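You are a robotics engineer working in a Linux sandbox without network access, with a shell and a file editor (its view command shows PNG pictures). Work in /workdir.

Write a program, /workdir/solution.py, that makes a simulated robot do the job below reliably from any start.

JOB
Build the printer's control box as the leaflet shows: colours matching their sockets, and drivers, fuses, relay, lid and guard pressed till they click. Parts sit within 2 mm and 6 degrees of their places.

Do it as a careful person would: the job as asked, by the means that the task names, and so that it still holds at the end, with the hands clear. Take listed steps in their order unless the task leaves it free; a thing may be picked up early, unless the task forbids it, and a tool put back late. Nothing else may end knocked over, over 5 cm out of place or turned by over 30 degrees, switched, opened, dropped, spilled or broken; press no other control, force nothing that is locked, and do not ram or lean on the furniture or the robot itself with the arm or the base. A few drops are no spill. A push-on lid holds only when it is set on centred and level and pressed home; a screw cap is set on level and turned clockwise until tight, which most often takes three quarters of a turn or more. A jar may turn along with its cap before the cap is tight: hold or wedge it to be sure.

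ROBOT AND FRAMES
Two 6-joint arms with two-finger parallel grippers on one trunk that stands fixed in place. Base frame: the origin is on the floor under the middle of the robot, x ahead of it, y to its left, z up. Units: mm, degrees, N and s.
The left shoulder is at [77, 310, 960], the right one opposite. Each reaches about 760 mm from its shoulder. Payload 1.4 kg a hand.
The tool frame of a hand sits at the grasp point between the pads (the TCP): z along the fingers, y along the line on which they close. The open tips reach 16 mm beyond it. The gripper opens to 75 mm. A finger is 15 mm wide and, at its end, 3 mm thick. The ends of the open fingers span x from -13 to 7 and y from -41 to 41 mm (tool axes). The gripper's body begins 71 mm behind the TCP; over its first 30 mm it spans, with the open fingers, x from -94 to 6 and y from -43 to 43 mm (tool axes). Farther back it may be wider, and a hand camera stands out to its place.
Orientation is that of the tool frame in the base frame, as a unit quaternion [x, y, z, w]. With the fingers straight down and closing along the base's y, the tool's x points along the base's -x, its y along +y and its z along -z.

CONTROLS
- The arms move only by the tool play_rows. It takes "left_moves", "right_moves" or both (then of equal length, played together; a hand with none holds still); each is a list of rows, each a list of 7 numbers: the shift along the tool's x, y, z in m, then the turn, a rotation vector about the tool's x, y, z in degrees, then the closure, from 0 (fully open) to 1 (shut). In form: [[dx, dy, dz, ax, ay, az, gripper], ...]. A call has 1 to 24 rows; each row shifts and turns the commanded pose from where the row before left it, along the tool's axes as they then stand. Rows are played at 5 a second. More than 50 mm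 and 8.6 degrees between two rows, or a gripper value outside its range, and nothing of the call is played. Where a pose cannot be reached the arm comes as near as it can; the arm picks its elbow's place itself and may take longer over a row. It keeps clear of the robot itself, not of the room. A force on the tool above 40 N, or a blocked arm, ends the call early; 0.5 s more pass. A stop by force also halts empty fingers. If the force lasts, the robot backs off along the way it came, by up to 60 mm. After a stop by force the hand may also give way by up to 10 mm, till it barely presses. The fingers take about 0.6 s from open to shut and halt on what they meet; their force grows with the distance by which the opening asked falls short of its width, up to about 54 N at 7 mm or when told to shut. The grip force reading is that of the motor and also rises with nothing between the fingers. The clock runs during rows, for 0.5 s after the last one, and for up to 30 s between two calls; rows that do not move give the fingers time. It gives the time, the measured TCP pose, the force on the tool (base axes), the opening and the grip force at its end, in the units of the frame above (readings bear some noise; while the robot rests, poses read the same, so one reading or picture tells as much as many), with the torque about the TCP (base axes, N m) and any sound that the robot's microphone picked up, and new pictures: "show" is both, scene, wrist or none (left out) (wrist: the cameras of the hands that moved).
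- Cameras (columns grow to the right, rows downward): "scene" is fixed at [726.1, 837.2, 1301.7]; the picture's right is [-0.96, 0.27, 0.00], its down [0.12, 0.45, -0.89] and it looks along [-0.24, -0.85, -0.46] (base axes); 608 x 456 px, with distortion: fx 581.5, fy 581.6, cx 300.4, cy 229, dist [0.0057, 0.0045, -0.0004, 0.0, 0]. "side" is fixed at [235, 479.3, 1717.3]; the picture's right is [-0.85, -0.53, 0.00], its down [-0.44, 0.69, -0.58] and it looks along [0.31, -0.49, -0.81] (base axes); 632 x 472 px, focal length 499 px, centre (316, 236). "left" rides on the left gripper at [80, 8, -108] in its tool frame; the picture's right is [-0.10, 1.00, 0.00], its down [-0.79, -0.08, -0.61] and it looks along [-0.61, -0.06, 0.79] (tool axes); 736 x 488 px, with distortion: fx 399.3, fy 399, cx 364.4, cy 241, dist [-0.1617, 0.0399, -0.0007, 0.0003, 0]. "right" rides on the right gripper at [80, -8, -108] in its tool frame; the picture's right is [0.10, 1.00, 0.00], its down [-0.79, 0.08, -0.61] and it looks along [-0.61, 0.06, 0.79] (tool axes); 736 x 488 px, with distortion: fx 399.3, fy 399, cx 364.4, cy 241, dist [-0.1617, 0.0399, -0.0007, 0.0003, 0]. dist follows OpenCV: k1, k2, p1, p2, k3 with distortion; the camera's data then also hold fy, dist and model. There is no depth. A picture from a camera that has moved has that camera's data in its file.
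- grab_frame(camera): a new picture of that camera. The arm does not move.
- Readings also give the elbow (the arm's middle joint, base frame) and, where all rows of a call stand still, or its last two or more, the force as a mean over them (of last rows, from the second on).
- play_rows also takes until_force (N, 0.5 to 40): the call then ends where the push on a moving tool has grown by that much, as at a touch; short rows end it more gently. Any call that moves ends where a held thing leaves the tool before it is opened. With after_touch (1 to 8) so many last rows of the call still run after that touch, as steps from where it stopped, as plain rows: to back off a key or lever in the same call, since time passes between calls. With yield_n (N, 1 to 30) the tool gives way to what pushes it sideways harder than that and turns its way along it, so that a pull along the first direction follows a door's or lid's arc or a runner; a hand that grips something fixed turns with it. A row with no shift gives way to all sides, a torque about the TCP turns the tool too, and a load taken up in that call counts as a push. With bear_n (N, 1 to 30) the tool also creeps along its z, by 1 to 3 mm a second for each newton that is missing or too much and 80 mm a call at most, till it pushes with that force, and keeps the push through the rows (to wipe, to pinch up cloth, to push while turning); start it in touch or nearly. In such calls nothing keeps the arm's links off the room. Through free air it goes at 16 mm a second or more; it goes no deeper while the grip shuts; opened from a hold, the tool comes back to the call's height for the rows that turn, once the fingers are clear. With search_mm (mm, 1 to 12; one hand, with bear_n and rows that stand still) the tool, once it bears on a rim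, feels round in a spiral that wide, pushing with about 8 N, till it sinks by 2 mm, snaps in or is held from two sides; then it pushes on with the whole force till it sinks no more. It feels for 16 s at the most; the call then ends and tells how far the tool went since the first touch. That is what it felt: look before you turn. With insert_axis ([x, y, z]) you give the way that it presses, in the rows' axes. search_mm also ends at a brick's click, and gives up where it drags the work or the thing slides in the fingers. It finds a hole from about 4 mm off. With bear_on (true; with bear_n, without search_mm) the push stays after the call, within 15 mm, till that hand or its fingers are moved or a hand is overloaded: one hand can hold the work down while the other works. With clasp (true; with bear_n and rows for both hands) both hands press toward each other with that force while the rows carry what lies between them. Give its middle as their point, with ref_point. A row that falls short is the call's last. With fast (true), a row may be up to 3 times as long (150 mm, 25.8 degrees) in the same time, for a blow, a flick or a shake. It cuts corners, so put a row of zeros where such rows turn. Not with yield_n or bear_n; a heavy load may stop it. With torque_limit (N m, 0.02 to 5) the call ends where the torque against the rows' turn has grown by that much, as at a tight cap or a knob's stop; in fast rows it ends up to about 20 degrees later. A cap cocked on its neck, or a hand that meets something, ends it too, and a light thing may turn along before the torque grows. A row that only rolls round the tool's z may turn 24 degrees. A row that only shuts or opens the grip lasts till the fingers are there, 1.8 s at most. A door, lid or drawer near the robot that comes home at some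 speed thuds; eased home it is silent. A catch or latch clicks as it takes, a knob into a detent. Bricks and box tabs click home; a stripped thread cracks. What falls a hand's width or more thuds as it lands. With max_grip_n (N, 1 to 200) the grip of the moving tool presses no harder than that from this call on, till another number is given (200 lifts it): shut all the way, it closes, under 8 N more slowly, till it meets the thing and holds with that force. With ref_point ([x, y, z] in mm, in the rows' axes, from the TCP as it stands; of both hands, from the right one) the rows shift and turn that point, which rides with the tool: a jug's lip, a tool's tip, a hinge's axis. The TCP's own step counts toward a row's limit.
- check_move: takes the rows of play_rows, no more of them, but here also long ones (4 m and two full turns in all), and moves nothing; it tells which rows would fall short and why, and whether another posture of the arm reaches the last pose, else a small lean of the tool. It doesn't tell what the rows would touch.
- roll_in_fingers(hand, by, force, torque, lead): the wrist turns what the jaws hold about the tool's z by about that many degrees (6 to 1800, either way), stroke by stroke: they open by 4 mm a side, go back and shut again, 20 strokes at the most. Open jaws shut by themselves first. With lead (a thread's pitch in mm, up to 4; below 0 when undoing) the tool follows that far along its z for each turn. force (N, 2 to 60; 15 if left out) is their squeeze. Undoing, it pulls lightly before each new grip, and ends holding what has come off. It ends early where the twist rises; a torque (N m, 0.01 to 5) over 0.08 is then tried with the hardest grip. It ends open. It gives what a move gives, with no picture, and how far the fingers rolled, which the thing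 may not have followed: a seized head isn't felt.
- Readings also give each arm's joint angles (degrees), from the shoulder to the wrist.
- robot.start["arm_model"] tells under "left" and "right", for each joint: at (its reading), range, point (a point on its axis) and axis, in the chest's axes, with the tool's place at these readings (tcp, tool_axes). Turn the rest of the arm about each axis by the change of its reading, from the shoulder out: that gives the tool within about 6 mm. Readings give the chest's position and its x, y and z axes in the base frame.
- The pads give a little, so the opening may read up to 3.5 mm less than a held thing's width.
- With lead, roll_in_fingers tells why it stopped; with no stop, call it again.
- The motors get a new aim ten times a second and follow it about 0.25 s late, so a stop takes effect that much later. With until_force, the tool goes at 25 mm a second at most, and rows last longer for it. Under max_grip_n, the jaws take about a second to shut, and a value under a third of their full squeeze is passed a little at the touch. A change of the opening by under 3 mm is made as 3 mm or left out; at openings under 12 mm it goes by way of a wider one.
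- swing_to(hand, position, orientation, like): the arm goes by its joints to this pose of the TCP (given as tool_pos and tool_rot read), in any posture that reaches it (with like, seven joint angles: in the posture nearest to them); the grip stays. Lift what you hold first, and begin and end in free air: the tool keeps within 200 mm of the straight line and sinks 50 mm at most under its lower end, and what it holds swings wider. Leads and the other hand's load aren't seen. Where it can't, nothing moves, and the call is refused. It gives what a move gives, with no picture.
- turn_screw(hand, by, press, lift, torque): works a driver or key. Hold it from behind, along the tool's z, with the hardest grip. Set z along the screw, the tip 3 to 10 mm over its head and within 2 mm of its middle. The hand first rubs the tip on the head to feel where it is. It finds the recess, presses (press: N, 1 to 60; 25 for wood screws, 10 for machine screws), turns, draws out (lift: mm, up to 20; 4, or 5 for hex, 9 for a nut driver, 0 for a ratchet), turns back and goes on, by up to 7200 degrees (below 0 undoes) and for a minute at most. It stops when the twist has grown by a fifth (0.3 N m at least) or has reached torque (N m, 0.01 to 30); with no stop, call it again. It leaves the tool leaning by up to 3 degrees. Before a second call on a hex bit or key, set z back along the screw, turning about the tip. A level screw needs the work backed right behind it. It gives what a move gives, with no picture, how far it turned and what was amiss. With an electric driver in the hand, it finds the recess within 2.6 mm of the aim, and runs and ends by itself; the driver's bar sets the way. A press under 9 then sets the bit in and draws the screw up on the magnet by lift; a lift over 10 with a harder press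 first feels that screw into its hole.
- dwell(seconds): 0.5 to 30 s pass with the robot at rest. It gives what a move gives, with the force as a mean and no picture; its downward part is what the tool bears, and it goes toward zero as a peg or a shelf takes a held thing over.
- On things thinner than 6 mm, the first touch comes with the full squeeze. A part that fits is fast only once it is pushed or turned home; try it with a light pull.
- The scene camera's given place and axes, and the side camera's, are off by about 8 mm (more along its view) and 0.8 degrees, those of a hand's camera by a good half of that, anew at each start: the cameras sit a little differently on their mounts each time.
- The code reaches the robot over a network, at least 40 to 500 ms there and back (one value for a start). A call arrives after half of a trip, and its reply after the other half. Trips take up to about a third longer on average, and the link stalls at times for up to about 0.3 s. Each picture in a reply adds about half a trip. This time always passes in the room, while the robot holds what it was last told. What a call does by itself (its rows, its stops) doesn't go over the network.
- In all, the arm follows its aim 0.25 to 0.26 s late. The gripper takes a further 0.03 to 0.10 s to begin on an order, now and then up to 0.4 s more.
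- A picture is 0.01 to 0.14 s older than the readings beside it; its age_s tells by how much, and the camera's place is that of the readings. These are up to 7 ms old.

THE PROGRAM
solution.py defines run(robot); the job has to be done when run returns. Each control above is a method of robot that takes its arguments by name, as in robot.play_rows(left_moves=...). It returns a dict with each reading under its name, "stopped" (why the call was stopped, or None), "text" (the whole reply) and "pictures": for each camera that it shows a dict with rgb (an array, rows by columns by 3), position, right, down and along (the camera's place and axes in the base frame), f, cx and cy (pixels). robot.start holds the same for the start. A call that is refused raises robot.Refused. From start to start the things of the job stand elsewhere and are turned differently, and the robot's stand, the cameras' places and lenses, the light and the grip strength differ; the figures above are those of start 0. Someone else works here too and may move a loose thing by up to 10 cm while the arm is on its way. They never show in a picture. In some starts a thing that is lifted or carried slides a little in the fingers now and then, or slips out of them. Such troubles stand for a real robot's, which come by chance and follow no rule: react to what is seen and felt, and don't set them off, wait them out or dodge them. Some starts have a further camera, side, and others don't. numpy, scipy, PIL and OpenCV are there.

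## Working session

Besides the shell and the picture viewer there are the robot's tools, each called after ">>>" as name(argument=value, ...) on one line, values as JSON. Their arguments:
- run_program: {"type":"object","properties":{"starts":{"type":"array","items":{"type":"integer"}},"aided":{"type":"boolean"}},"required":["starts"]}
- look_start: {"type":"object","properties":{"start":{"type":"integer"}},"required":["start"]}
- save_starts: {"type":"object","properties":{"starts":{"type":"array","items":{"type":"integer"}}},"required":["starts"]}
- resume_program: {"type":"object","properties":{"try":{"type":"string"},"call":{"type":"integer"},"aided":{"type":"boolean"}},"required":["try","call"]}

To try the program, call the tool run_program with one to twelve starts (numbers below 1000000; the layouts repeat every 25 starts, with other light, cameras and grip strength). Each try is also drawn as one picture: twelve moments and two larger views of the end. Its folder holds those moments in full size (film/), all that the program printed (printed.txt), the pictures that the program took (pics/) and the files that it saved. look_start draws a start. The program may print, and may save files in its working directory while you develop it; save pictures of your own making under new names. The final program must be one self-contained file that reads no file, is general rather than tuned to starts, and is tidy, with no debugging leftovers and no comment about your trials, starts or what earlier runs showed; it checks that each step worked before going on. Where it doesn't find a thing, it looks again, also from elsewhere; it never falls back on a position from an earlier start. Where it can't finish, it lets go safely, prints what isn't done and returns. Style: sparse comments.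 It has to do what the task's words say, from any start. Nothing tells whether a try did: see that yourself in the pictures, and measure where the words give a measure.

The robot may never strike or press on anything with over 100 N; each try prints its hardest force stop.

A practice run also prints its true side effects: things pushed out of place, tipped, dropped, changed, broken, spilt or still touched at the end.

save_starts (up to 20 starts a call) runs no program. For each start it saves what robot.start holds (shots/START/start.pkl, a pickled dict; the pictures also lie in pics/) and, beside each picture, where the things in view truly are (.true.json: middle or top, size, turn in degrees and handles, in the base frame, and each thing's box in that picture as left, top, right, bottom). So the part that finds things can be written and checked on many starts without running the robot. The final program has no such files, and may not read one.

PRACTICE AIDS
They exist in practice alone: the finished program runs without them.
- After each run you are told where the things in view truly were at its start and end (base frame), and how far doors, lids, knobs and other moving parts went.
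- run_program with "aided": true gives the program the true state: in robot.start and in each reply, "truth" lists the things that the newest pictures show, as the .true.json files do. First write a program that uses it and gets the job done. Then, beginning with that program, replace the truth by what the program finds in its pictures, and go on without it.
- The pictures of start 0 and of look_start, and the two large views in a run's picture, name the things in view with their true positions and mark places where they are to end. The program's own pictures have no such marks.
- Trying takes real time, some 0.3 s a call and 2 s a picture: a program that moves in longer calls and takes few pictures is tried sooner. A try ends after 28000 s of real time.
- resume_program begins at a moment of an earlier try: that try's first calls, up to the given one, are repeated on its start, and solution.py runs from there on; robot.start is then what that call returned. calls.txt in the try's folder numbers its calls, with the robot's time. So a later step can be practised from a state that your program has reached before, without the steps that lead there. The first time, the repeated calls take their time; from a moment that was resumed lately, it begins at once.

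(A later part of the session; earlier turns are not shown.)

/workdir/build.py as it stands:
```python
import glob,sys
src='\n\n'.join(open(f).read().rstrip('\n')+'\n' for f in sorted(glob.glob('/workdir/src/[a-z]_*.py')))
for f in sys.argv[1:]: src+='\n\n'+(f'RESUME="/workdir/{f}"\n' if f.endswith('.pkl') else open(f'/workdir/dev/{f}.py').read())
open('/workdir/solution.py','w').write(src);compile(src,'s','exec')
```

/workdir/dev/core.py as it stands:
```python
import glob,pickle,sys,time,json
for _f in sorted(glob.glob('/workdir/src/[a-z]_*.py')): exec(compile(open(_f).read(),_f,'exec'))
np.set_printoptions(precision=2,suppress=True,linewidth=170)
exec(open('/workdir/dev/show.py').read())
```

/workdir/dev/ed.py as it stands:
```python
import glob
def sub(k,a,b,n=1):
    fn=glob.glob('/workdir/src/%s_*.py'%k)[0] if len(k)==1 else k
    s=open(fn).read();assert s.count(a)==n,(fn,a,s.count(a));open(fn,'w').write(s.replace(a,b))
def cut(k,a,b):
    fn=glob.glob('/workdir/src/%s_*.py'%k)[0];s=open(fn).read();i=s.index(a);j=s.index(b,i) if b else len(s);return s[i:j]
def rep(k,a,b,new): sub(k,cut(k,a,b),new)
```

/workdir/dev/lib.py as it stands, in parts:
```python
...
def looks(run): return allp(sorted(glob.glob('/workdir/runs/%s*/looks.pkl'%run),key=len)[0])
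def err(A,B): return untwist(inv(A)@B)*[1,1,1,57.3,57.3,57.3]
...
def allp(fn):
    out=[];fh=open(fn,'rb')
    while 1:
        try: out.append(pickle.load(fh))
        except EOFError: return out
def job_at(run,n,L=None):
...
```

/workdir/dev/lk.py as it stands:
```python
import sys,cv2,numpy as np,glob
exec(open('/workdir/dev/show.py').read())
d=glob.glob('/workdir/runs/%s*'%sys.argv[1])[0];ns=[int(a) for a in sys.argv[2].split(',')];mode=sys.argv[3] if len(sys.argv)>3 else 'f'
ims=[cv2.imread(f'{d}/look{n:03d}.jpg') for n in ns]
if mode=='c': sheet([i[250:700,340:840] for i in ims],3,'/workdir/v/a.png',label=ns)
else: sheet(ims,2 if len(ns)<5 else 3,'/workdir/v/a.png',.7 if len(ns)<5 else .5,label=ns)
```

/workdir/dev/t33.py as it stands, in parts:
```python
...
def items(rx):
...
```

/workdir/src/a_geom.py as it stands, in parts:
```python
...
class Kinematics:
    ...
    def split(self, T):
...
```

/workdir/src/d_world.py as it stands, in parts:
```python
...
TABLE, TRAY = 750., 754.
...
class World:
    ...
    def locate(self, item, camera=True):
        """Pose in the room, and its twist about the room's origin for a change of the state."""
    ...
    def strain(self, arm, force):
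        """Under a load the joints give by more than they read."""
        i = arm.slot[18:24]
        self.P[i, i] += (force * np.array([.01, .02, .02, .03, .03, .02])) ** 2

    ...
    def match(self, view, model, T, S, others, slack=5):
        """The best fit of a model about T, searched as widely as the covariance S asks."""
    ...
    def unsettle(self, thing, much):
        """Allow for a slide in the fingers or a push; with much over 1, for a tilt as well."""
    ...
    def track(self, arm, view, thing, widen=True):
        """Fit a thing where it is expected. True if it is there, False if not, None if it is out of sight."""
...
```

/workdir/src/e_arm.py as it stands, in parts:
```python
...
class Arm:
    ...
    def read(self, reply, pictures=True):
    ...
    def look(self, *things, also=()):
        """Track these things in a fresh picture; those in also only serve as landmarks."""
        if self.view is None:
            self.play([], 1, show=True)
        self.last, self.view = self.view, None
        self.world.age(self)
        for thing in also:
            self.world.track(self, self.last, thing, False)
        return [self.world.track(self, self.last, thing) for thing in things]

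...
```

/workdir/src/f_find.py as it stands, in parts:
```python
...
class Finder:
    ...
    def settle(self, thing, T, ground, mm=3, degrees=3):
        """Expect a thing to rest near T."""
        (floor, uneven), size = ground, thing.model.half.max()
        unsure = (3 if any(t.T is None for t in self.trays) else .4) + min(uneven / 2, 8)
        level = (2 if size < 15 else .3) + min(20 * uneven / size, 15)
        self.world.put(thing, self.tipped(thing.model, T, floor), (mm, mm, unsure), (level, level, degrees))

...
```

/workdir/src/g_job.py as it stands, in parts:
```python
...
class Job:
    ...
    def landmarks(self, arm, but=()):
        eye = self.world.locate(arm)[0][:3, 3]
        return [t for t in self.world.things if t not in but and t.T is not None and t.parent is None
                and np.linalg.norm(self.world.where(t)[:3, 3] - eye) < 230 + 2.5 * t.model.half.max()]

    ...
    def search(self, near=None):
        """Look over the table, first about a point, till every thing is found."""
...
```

```bash
cd /workdir && cat > dev/t60.py <<'E'
exec(open('/workdir/dev/lib.py').read())
import re,collections
S=collections.defaultdict(list);Z=collections.defaultdict(list)
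for d in sorted(glob.glob('/workdir/runs/0[23][0789]_*')):
    if d.split('/')[-1][:3] not in sys.argv[1:]: continue
    lines=open(d+'/log.txt').read().split('\n');L=allp(d+'/looks.pkl')
    for i,l in enumerate(lines):
        m=re.match(r' *[\d.]+ PLAN (.*?) (left|right) ',l)
        if not m or 'look' not in lines[i+1] or 'look' not in lines[i+3]: continue
        nm=m[1];k=re.search(r'look(\d+) . .*?'+nm+r' [\d.]+,s(\d+)',lines[i+1])
        if not k: continue
        n=int(k[1]);S[nm].append(int(k[2]))
        try:
            a,b=L[n-1]['things'][nm][0][:3,3],L[n+2]['things'][nm][0][:3,3]
            Z[nm].append((b-a).round(1))
        except Exception: pass
for k in S: print(k,sorted(S[k])[::-1][:14],len(S[k]),'| dz',sorted([float(z[2]) for z in Z[k]],key=lambda v:-abs(v))[:8])
E
python dev/t60.py 028 029 030 037
```

```text
case [14, 8, 8, 8, 7, 6, 5, 5, 5, 4, 4, 4, 3, 3] 33 | dz [1.6, 1.1, 0.8, 0.6, 0.6, 0.6, 0.5, 0.5]
board [16, 14, 11, 8, 4, 4, 4, 4, 4, 4, 4, 3, 3, 3] 33 | dz [-1.2, -1.0, -0.9, -0.9, -0.8, -0.7, -0.7, -0.7]
driver 1 [3, 1, 1, 1, 1, 1, 1, 1, 1, 1, 0, 0, 0, 0] 32 | dz [-0.4, -0.3, -0.3, -0.3, -0.3, -0.2, -0.2, -0.2]
driver 2 [1, 1, 1, 1, 1, 1, 1, 1, 1, 0, 0, 0, 0, 0] 32 | dz [0.4, -0.3, -0.2, -0.1, -0.1, 0.1, -0.1, -0.1]
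driver 3 [2, 1, 1, 1, 1, 1, 1, 1, 1, 1, 0, 0, 0, 0] 32 | dz [-0.1, -0.1, -0.1, -0.1, -0.1, -0.1, -0.1, -0.1]
driver 4 [23, 11, 7, 4, 3, 1, 1, 1, 1, 1, 1, 1, 1, 0] 47 | dz [-0.3, -0.3, -0.2, -0.2, -0.2, -0.2, -0.2, -0.2]
red fuse [2, 2, 2, 2, 1, 1, 1, 1, 1, 1, 1, 1, 1, 1] 31 | dz [-0.1, -0.1, -0.1, -0.1, -0.1, -0.1, 0.1, -0.1]
yellow fuse [27, 5, 3, 3, 2, 2, 2, 2, 1, 1, 1, 1, 1, 1] 31 | dz [0.6, -0.1, -0.1, -0.1, 0.1, -0.1, -0.1, -0.1]
relay [33, 33, 10, 7, 6, 5, 5, 5, 4, 4, 4, 4, 4, 3] 75 | dz [2.3, 2.0, 2.0, 0.6, -0.5, -0.5, -0.4, 0.4]
lid [13, 11, 8, 7, 7, 6, 5, 5, 4, 4, 3, 3, 3, 3] 28 | dz [0.9, -0.5, -0.5, -0.4, -0.4, -0.3, -0.3, -0.3]
fan [7, 5, 4, 4, 4, 3, 3, 3, 3, 3, 2, 2, 2, 2] 30 | dz [-0.1, -0.1, -0.1, -0.1, 0.1, -0.1, -0.1, -0.1]
guard [8, 7, 6, 5, 3, 3, 2, 2, 2, 2, 1, 1, 1, 1] 28 | dz [-0.1, -0.1, -0.1, -0.1, -0.0, -0.0, -0.0, 0.0]
```

```bash
cd /workdir && head -60 runs/037_start0/log.txt | cut -c1-230; python - <<'E'
exec(open('/workdir/dev/lib.py').read())
L=looks('037_start0');p=None
for l in L[:122]:
    t=l['things']
    if 'yellow fuse' in t:
        v=t['yellow fuse'][0][:3,3]
        if p is None or np.abs(v-p).max()>.4: print(l['n'],l['hand'],v.round(1),t['red fuse'][0][:3,3].round(1));p=v
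E
```

```text
  11.2   look000 l 
  11.2   tray [546. 203. 750.] 86
  23.9   look001 r 
  27.8   look002 r 
  27.8   ident case [592. -67. 764.] lead 9 0.63 c0.94 n414 s2 yaw 179 up [ 0. -0.  1.] cpu 2.6
  33.9   look003 r 
  33.9   ident case [608. -65. 762.] lead 8 0.70 c0.96 n350 s1 yaw 179 up [ 0. -0.  1.] cpu 3.0
  49.9   look004 l 
  49.9   ident driver 1 [511. 227. 765.] lead 36 0.69 c0.83 n178 s1 yaw -91 up [-0.  0.  1.] cpu 4.9
  58.5   look005 l 
  58.5   ident driver 2 [575. 227. 765.] lead 30 0.76 c0.79 n179 s0 yaw -91 up [-0.  0.  1.] cpu 5.6
  67.6   look006 l 
  67.6   ident driver 3 [508. 272. 765.] lead 40 0.78 c0.75 n181 s0 yaw -91 up [-0.  0.  1.] cpu 5.5
  77.2   look007 l 
  77.2   ident driver 4 [511. 104. 765.] None 0.41 c0.38 n190 s2  cpu 5.6
  86.4   look008 l 
  86.4   ident driver 4 [511. 105. 765.] None 0.38 c0.32 n111 s2  cpu 7.1
  97.9   look009 l 
  97.9   ident driver 4 [566. 276. 765.] lead 36 0.80 c0.70 n184 s0 yaw -90 up [-0.  0.  1.] cpu 5.6
 107.0   look010 l 
 107.0   ident red fuse [499. 325. 764.] lead 4 0.82 c0.83 n50 s0 yaw 89 up [ 0. -0.  1.] cpu 2.2
 112.2   look011 l 
 112.2   ident red fuse [498. 324. 764.] lead 12 0.78 c0.87 n49 s0 yaw 90 up [ 0. -0.  1.] cpu 2.3
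 118.6   look012 l 
 118.6   ident yellow fuse [510. 158. 764.] lead 1 0.66 c0.76 n74 s8 yaw 100 up [ 0.1 -0.  -1. ] cpu 1.9
 123.8   look013 l 
 123.8   ident yellow fuse [513. 157. 763.] None 0.58 c0.84 n55 s4  cpu 2.1
 130.3   look014 l 
 130.3   ident yellow fuse [509. 156. 764.] None 0.46 c0.75 n56 s1  cpu 2.3
 136.5   look015 l 
 139.8   look016 l 
 143.3   look017 l 
 147.6   look018 l 
 147.6   ident relay [508. 106. 765.] None 0.35 c0.54 n99 s0  cpu 3.2
 153.8   look019 l 
 153.8   ident relay [507. 107. 765.] None 0.34 c0.56 n97 s1  cpu 3.6
 161.7   look020 l 
 165.7   look021 l 
 170.9   look022 l 
 170.9   ident board [516. 147. 765.] lead 422 0.76 c0.65 n849 s1 yaw -89 up [-0. -0.  1.] cpu 2.5
 184.8   look023 r 
 184.8   ident lid [ 513. -211.  782.] lead 215 0.81 c0.93 n383 s1 yaw 90 up [0. 0. 1.] cpu 1.5
 197.5   look024 l board NO 0.57,s77 n642; driver 1 NO 0.25,s19 n246; driver 2 NO 0.25,s18 n240; driver 3 NO 0.29,s15 n182; driver 4 NO 0.17,s20 n224
 197.5   ident yellow fuse [577. 327. 764.] lead 14 0.84 c0.81 n49 s3 yaw 90 up [ 0. -0.  1.] cpu 2.0
 205.4   look025 l 
 205.4   tray [ 522. -285.  750.] 90
 218.8   look026 r 
 224.4   look027 r 
 229.5   look028 r 
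 229.5   ident relay [ 520. -501.  765.] lead 21 0.73 c0.93 n106 s1 yaw -102 up [ 1.  0. -0.] cpu 2.8
 235.7   look029 r 
 235.7   ident fan [ 562. -416.  758.] lead 66 0.65 c1.00 n196 s0 yaw 52 up [-0. -0.  1.] cpu 0.6
 240.1   look030 r 
 240.1   ident guard [ 557. -307.  757.] lead 151 0.95 c1.00 n335 s1 yaw 46 up [-0.  0.  1.] cpu 0.6
 240.1 SEARCHED 238s cpu 84
 240.1 PLAN case right w 3.0 tilt 18 18 [23. 63. 55. 45. 96. 19.] [ 25.  61.  59.  52.  73. -65.] to [465. -23. 750.] yaw -90 up 1.00 cpu 0.1
 245.5   look031 r case 0.69,s2 n319
 248.8   look032 r board NO 0.36,s0 n92; case NO 0.04,s0/0.04,s0/0.17,s46 n282
 248.8 TROUBLE the case is not where it was
 256.6   look033 r 
13 left [513.  157.8 772.6] [496.3 325.8 755. ]
25 left [572.2 327.1 757.3] [494.  327.5 753.4]
32 right [572.4 327.6 757.7] [494.  328.  753.7]
36 right [572.4 328.  757.7] [494.  328.3 753.7]
42 left [572.  328.5 757.5] [493.7 328.8 753.5]
43 left [571.3 328.8 757.5] [493.1 328.9 753.4]
47 left [570.9 328.7 757.4] [492.8 328.8 753.3]
51 left [570.2 329.5 757.2] [492.1 329.4 753.6]
69 left [569.6 329.9 757.1] [491.6 329.6 753.1]
81 left [570.1 330.  753.9] [491.5 329.6 753.1]
82 left [568.4 331.3 751.8] [491.1 329.6 753.4]
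83 left [568.2 331.7 751.4] [491.  329.7 753.4]
98 left [566.6 331.1 751.6] [495.4 330.1 753.2]
118 left [565.  330.5 752.1] [444.8  10.7 766.4]
121 left [560.8 331.4 764.6] [444.8  10.7 766.6]
```

```bash
cd /workdir && rm -f v/a.png; python dev/lk.py 037_start0 12,22,24,81; python - <<'E'
exec(open('/workdir/dev/lib.py').read())
L=looks('037_start0')
for n in (4,5,6,9,10,11,12,15,22,24,25,81,82): print(n,L[n]['q'].round(0),L[n]['x'][:6].round(1))
E
sed -n 60,110p runs/037_start0/log.txt | cut -c1-200; grep -n "look08[0-3]" runs/037_start0/log.txt | cut -c1-250; for d in runs/03[07]_*; do echo $d $(grep -m1 -n SEARCHED $d/log.txt | cut -d: -f1) $(awk '/SEARCHED/{exit} 1' $d/log.txt | grep -c " NO "); done
```

```text
4 [10. 46. 60. 67. 91. -0.] [-0.4  2.  -2.4  2.8 -1.1  1.3]
5 [10. 56. 45. 65. 91. -1.] [-0.5  2.4 -3.5  4.5 -1.   1.6]
6 [ 6. 45. 64. 62. 91. -1.] [-0.7  2.7 -4.   5.  -1.1  1.6]
9 [ 6. 53. 50. 60. 91. -1.] [-1.3  2.2 -3.3  5.7 -1.   1.8]
10 [-0. 45. 64. 62. 91. -1.] [-1.3  2.2 -3.3  5.7 -1.   1.8]
11 [-2. 46. 72. 53. 91. -1.] [-1.3  2.3 -3.5  6.  -1.1  1.9]
12 [18. 52. 51. 67. 91. -1.] [-1.3  2.3 -3.4  6.1 -1.1  1.8]
15 [12. 45. 63. 61. 91. -1.] [-1.5  2.7 -4.2  6.9 -1.2  1.6]
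22 [21. 48. 53. 68. 91. -1.] [-1.6  2.3 -3.6  6.9 -1.1  1.7]
24 [-1. 63. 33. 72. 91. -1.] [-1.5  2.5 -3.8  7.  -1.1  1.6]
25 [38. 30. 67. 72. 91.  0.] [-1.6  2.5 -3.5  6.9 -1.1  1.6]
81 [  5.  24. 108.   4.  94.   1.] [-1.9  1.5 -2.   6.  -1.4  1.6]
82 [  5.  32. 108.  -4.  95.   1.] [-1.9  1.4 -1.8  6.  -1.4  1.6]
 256.6   look033 r 
 260.0   look034 r 
 260.0   ident case [531. -11. 764.] lead 12 0.69 c0.96 n460 s2 yaw -179 up [ 0. -0.  1.] cpu 2.5
 265.9   look035 r 
 265.9   ident case [543.  -9. 763.] lead 5 0.65 c0.92 n432 s0 yaw -179 up [ 0. -0.  1.] cpu 7.9
 265.9 SEARCHED 13s cpu 11
 265.9 PLAN case right w 3.0 tilt 12 12 [28. 61. 58. 50. 94. 26.] [ 27.  64.  52.  58.  79. -64.] to [465. -22. 750.] yaw -90 up 1.00 cpu 0.1
 278.1   look036 r case 0.71,s0 n323
 281.4   look037 r board NO 0.47,s1 n543; case 0.66,s2 n287
 284.6   look038 r board NO 0.42,s1 n422; case 0.68,s4 n244
 288.0   creep True 2
 292.9   look039 r case 0.72,s1 n207
 292.9  took case 2.4 [-0.58  0.31 -0.29  0.02 -0.5  -0.39]
 299.6   look040 r case 0.66,s3 n213
 311.0   creep True 6
 312.8   sink  [ 0.27 -0.28  3.01]
 318.7   look041 r case 0.64,s8 n299
 318.7  set case [ 3.03 -2.99 -2.4  -0.15  0.21  0.66]
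 318.7 PLAN board left w 20 tilt 12 12 [21. 54. 69. 40. 95. 18.] [42. 61. 54. 50. 99. 38.] to [462. -25. 759.] yaw -89 up 1.00 cpu 0.0
 333.3   look042 l board 0.75,s8 n820
 336.9   look043 l board 0.66,s6 n735
 340.1   look044 l board 0.65,s5 n589
 358.8   creep True 13
 363.8   look045 l board 0.65,s2 n588
 363.8  took board 19.1 [-0.23  0.15  0.74  0.24  0.63  0.03]
 367.8   look046 l board 0.62,s0 n589
 367.8       + case 0.62,s6 n308
 371.2   look047 l board 0.63,s0 n589
 371.2       + case 0.65,s5 n175
 373.9   look048 l board 0.63,s0 n588
 373.9       + case 0.75,s3 n289
 375.9   creep False 1
 375.9  lined board [-0.  0.] [ 0.24  0.49  6.65 -0.43  0.13 -0.43]
 377.7   sink [-0.01 -0.57  3.94] [-2.09  1.94  0.58]
 379.2   press 1.5 2.48 [-0.58 -0.71] [-1.62  1.23  2.25]
 380.8   press 2.5 -1.50 [-0.9  -1.24] [ 2.21 -2.37  7.39]
 386.7   look049 l case 0.74,s4 n382; board 0.70,s0 n677
 386.7 HOME board [-0.25 -0.1   0.14 -0.29  0.13  0.02]
 386.7 PLAN driver 1 left w 12.0 tilt 15 15 [10. 40. 96. 23. 94.  7.] [ 37.  58.  59.  45. 100.  32.] to [485.  11. 763.] yaw -90 up 1.00 cpu 0.0
 392.1   look050 l driver 1 0.78,s0 n185
 395.3   look051 l yellow fuse NO 0.25,s2 n63; driver 1 0.82,s2 n181
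 398.5   look052 l yellow fuse NO 0.33,s62 n61; driver 1 0.80,s1 n181
 401.5   creep True 2
 406.1   look053 l driver 1 0.81,s28 n115
 406.1  took driver 1 11.2 [-0.31  0.41 -0.17 -1.11  0.53 -0.13]
 410.6   look054 l driver 1 0.77,s1 n120
 410.6       + board 0.67,s2 n785
 413.5   look055 l driver 1 0.71,s0 n118
 413.5       + board 0.63,s1 n706
 419.6   creep True 4
 420.4   look056 l driver 1 0.70,s0 n117
193: 604.9   look080 l board 0.67,s0 n478; driver 3 0.66,s2 n135
196: 610.7   look081 l driver 4 0.32,s23/0.50,s24/0.79,s5 n176
197: 614.1   look082 l driver 4 0.73,s29 n168
198: 617.3   look083 l yellow fuse NO 0.32,s11 n56; driver 4 0.49,s33/0.77,s10 n139
runs/030_start14 39 0
runs/030_start21 46 0
runs/030_start23 36 0
runs/030_start4 35 3
runs/037_start0 55 1
runs/037_start10 39 2
runs/037_start11 34 1
runs/037_start12 37 1
runs/037_start13 35 0
runs/037_start15 35 0
runs/037_start16 40 2
runs/037_start17 41 0
runs/037_start18 37 1
runs/037_start9 38 0
```

View /workdir/v/a.png

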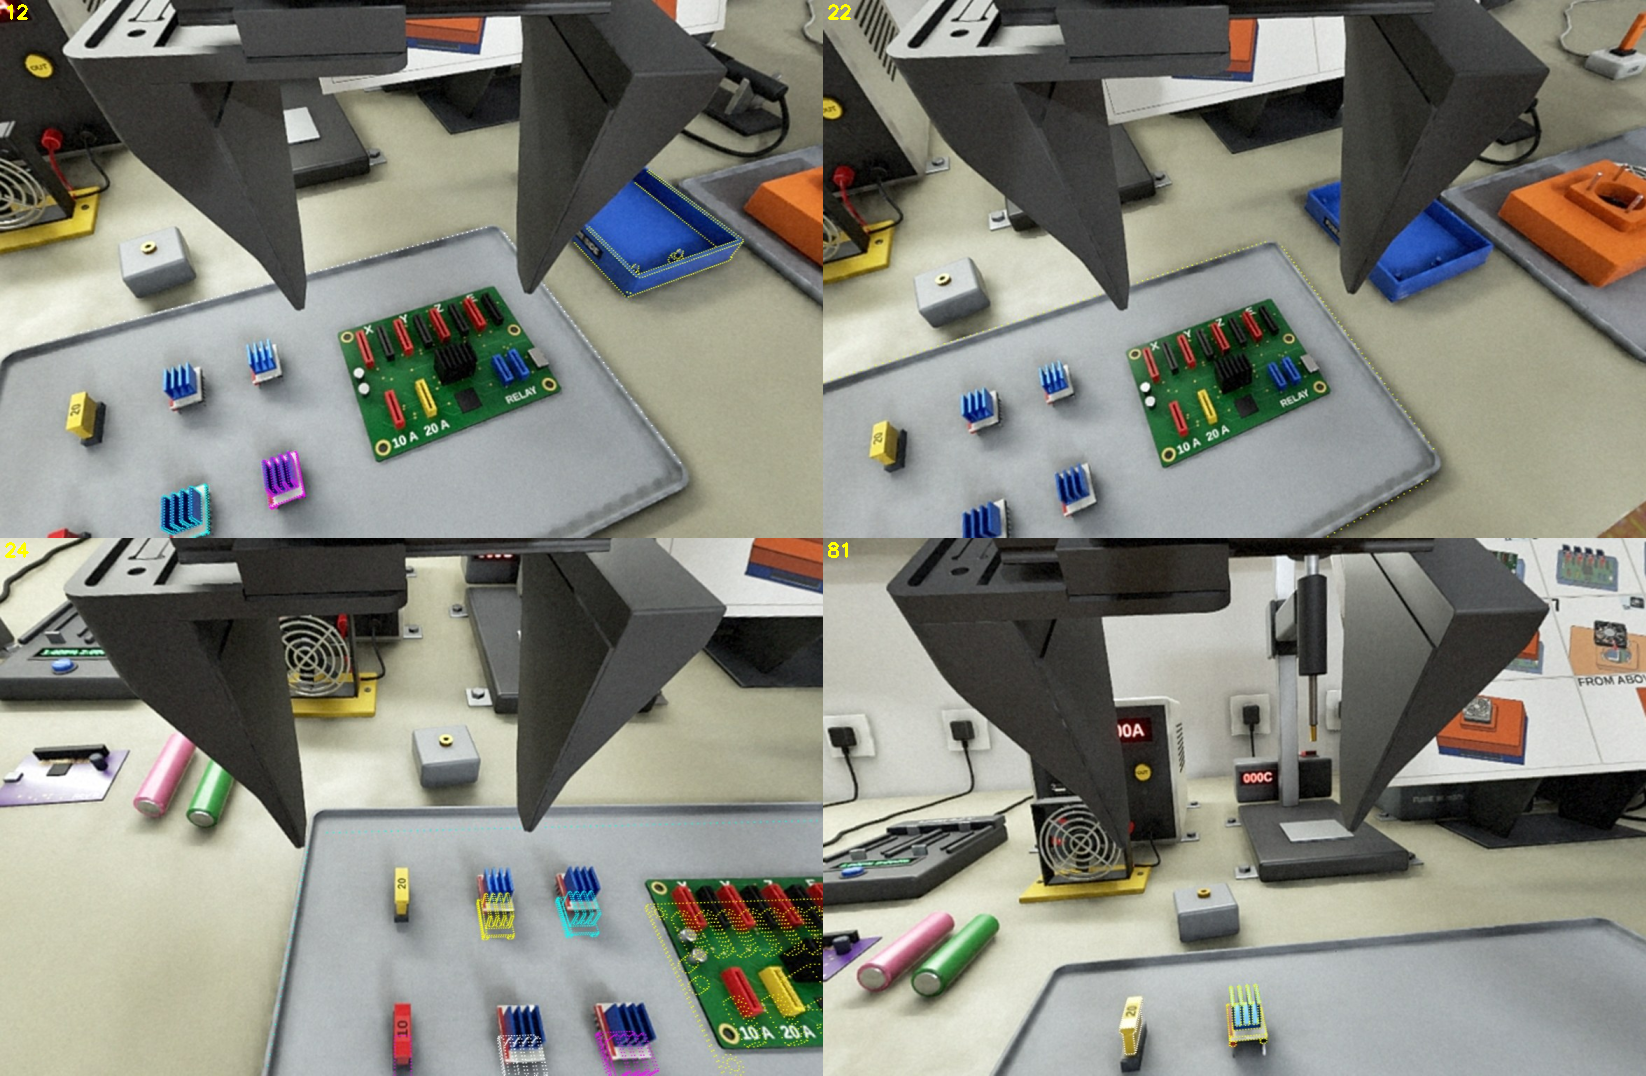

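```bash
cd /workdir && sed -i 's/XXXX//' dev/hooks.py && cat > dev/t61.py <<'E'
exec(open('/workdir/dev/lib.py').read())
import re,collections
B=collections.defaultdict(lambda:[0,0])
for d in sorted(glob.glob('/workdir/runs/0[23]*_*')):
    if d.split('/')[-1][:3] not in sys.argv[1:]: continue
    lines=open(d+'/log.txt').read().split('\n');L=allp(d+'/looks.pkl')
    for l in lines:
        if 'SEARCHED' in l: break
        m=re.search(r'look(\d+) . (.*)',l)
        if not m: continue
        q=L[int(m[1])]['q'];k=int(q[2]//8*8);B[k][0]+=1
        if ' NO ' in m[2]:
            B[k][1]+=1
            if m[2].count(' NO ')>1 or re.search(r',s\d\d\d|,s[3-9]\d',m[2]): print(d[-11:],m[1],q.round(0),m[2][:150])
for k in sorted(B): print(k,B[k])
E
python dev/t61.py 028 029 030 035 036 037 039; python - <<'E'
exec(open('/workdir/dev/lib.py').read())
L=looks('037_start0');print({k:v for k,v in L[24]['pic'].items() if k!='rgb'})
E
sed -n 26,32p runs/037_start0/calls.txt
```

```text
/029_start1 015 [33. 36. 70. 68. 87. -0.] case NO 0.45,s71 n333
/029_start1 019 [28. 30. 79. 65. 88.  0.] case NO 0.49,s72 n320
/030_start4 018 [-1. 54. 48. 71. 92.  4.] lid NO 0.04,s0 n368; fan NO 0.35,s15 n87
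/037_start0 024 [-1. 63. 33. 72. 91. -1.] board NO 0.57,s77 n642; driver 1 NO 0.25,s19 n246; driver 2 NO 0.25,s18 n240; driver 3 NO 0.29,s15 n182; driver 4 NO 0.17,s20 n224
24 [17, 0]
32 [47, 3]
40 [57, 5]
48 [78, 3]
56 [156, 3]
64 [120, 8]
72 [76, 2]
80 [78, 2]
88 [132, 0]
96 [71, 0]
104 [49, 1]
112 [22, 0]
{'position': array([471.1, 319.9, 960.3]), 'right': array([0.08, 1.  , 0.04]), 'down': array([ 0.64, -0.08,  0.76]), 'along': array([ 0.77, -0.03, -0.64]), 'f': 399.3, 'cx': 364.4, 'cy': 241.0, 'fy': 399.0, 'dist': array([-0.16,  0.04, -0.  ,  0.  ,  0.  ]), 'model': 'radial', 'age_s': 0.081}
26 143.3 s play_rows
27 147.6 s play_rows
28 153.8 s play_rows
29 161.7 s play_rows
30 165.7 s play_rows
31 170.9 s play_rows
32 179.1 s play_rows
```

```bash
cd /workdir && python - <<'E'
exec(open('/workdir/dev/ed.py').read())
sub('f',"""        unsure = (3 if any(t.T is None for t in self.trays) else .4) + min(uneven / 2, 8)""",
"""        unsure = (3 if floor < TRAY and any(t.T is None for t in self.trays) else .4) + min(uneven / 2, 8)""")
sub('e',"""        for thing in also:
            self.world.track(self, self.last, thing, False)
""","""        seen = [self.world.track(self, self.last, thing, False) for thing in also]
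        if seen.count(False) > 1 and not any(seen):
            self.world.strain(self, 40)
            seen = [self.world.track(self, self.last, thing, False) for thing in also]
        for thing, there in zip(also, seen):
            if there is False:
                self.world.unsettle(thing, .7)
""")
E
cat > dev/t62.py <<'E'
exec(open('/workdir/dev/lib.py').read())
L=looks('037_start0');j,a,v=job_at('037_start0',24,L);w=j.world
a.view=v;w.strain(a,40)
for t in j.landmarks(a): print(t.name,w.track(a,v,t,False))
print(err(L[24]['cam'],w.locate(a)[0]))
E
python dev/t62.py
```

```text
board True
driver 1 True
driver 2 True
driver 3 True
driver 4 True
red fuse True
tray True
[ 0.67 -5.44  1.86  1.81 -0.05 -0.19]
```

```bash
cd /workdir && python build.py show hooks && cat dev/sm.py
```

```text
import sys,glob,re
for pat in sys.argv[1:]:
  for d in sorted(glob.glob('/workdir/runs/%s*'%pat),key=lambda d:(d.split('_')[0],int(d.split('start')[1]))):
    try: L=open(d+'/log.txt').read().split('\n')
    except OSError: continue
    out=[];force=None;lined=0;nud=0;low=[]
    for l in L:
        w=l.split()
        if len(w)<2: continue
        if w[1]=='press': force=w[2]
        if w[1]=='lined': lined+=1
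        if w[1]=='creep': nud+=int(w[3])
        if w[1]=='SEARCHED': out.append('S'+w[2])
        if w[1]=='set': out.append('set:'+w[2])
        if w[1]=='TROUBLE': out.append('\n     T@%s[%s]'%(w[0],' '.join(w[2:])[:60]))
        if w[1]=='NOT': out.append('NOTHOME@'+w[0])
        if w[1]=='HOME': out.append('%s%s:%s%s'%(w[2][:3],w[3] if w[2]=='driver' else '',force,'x%d'%lined if lined>1 else ''));lined=0
    print(d.split('/')[-1],'t',L[-2].split()[0],'looks',sum(' look' in l for l in L),'nudges',nud,' '.join(out))
```

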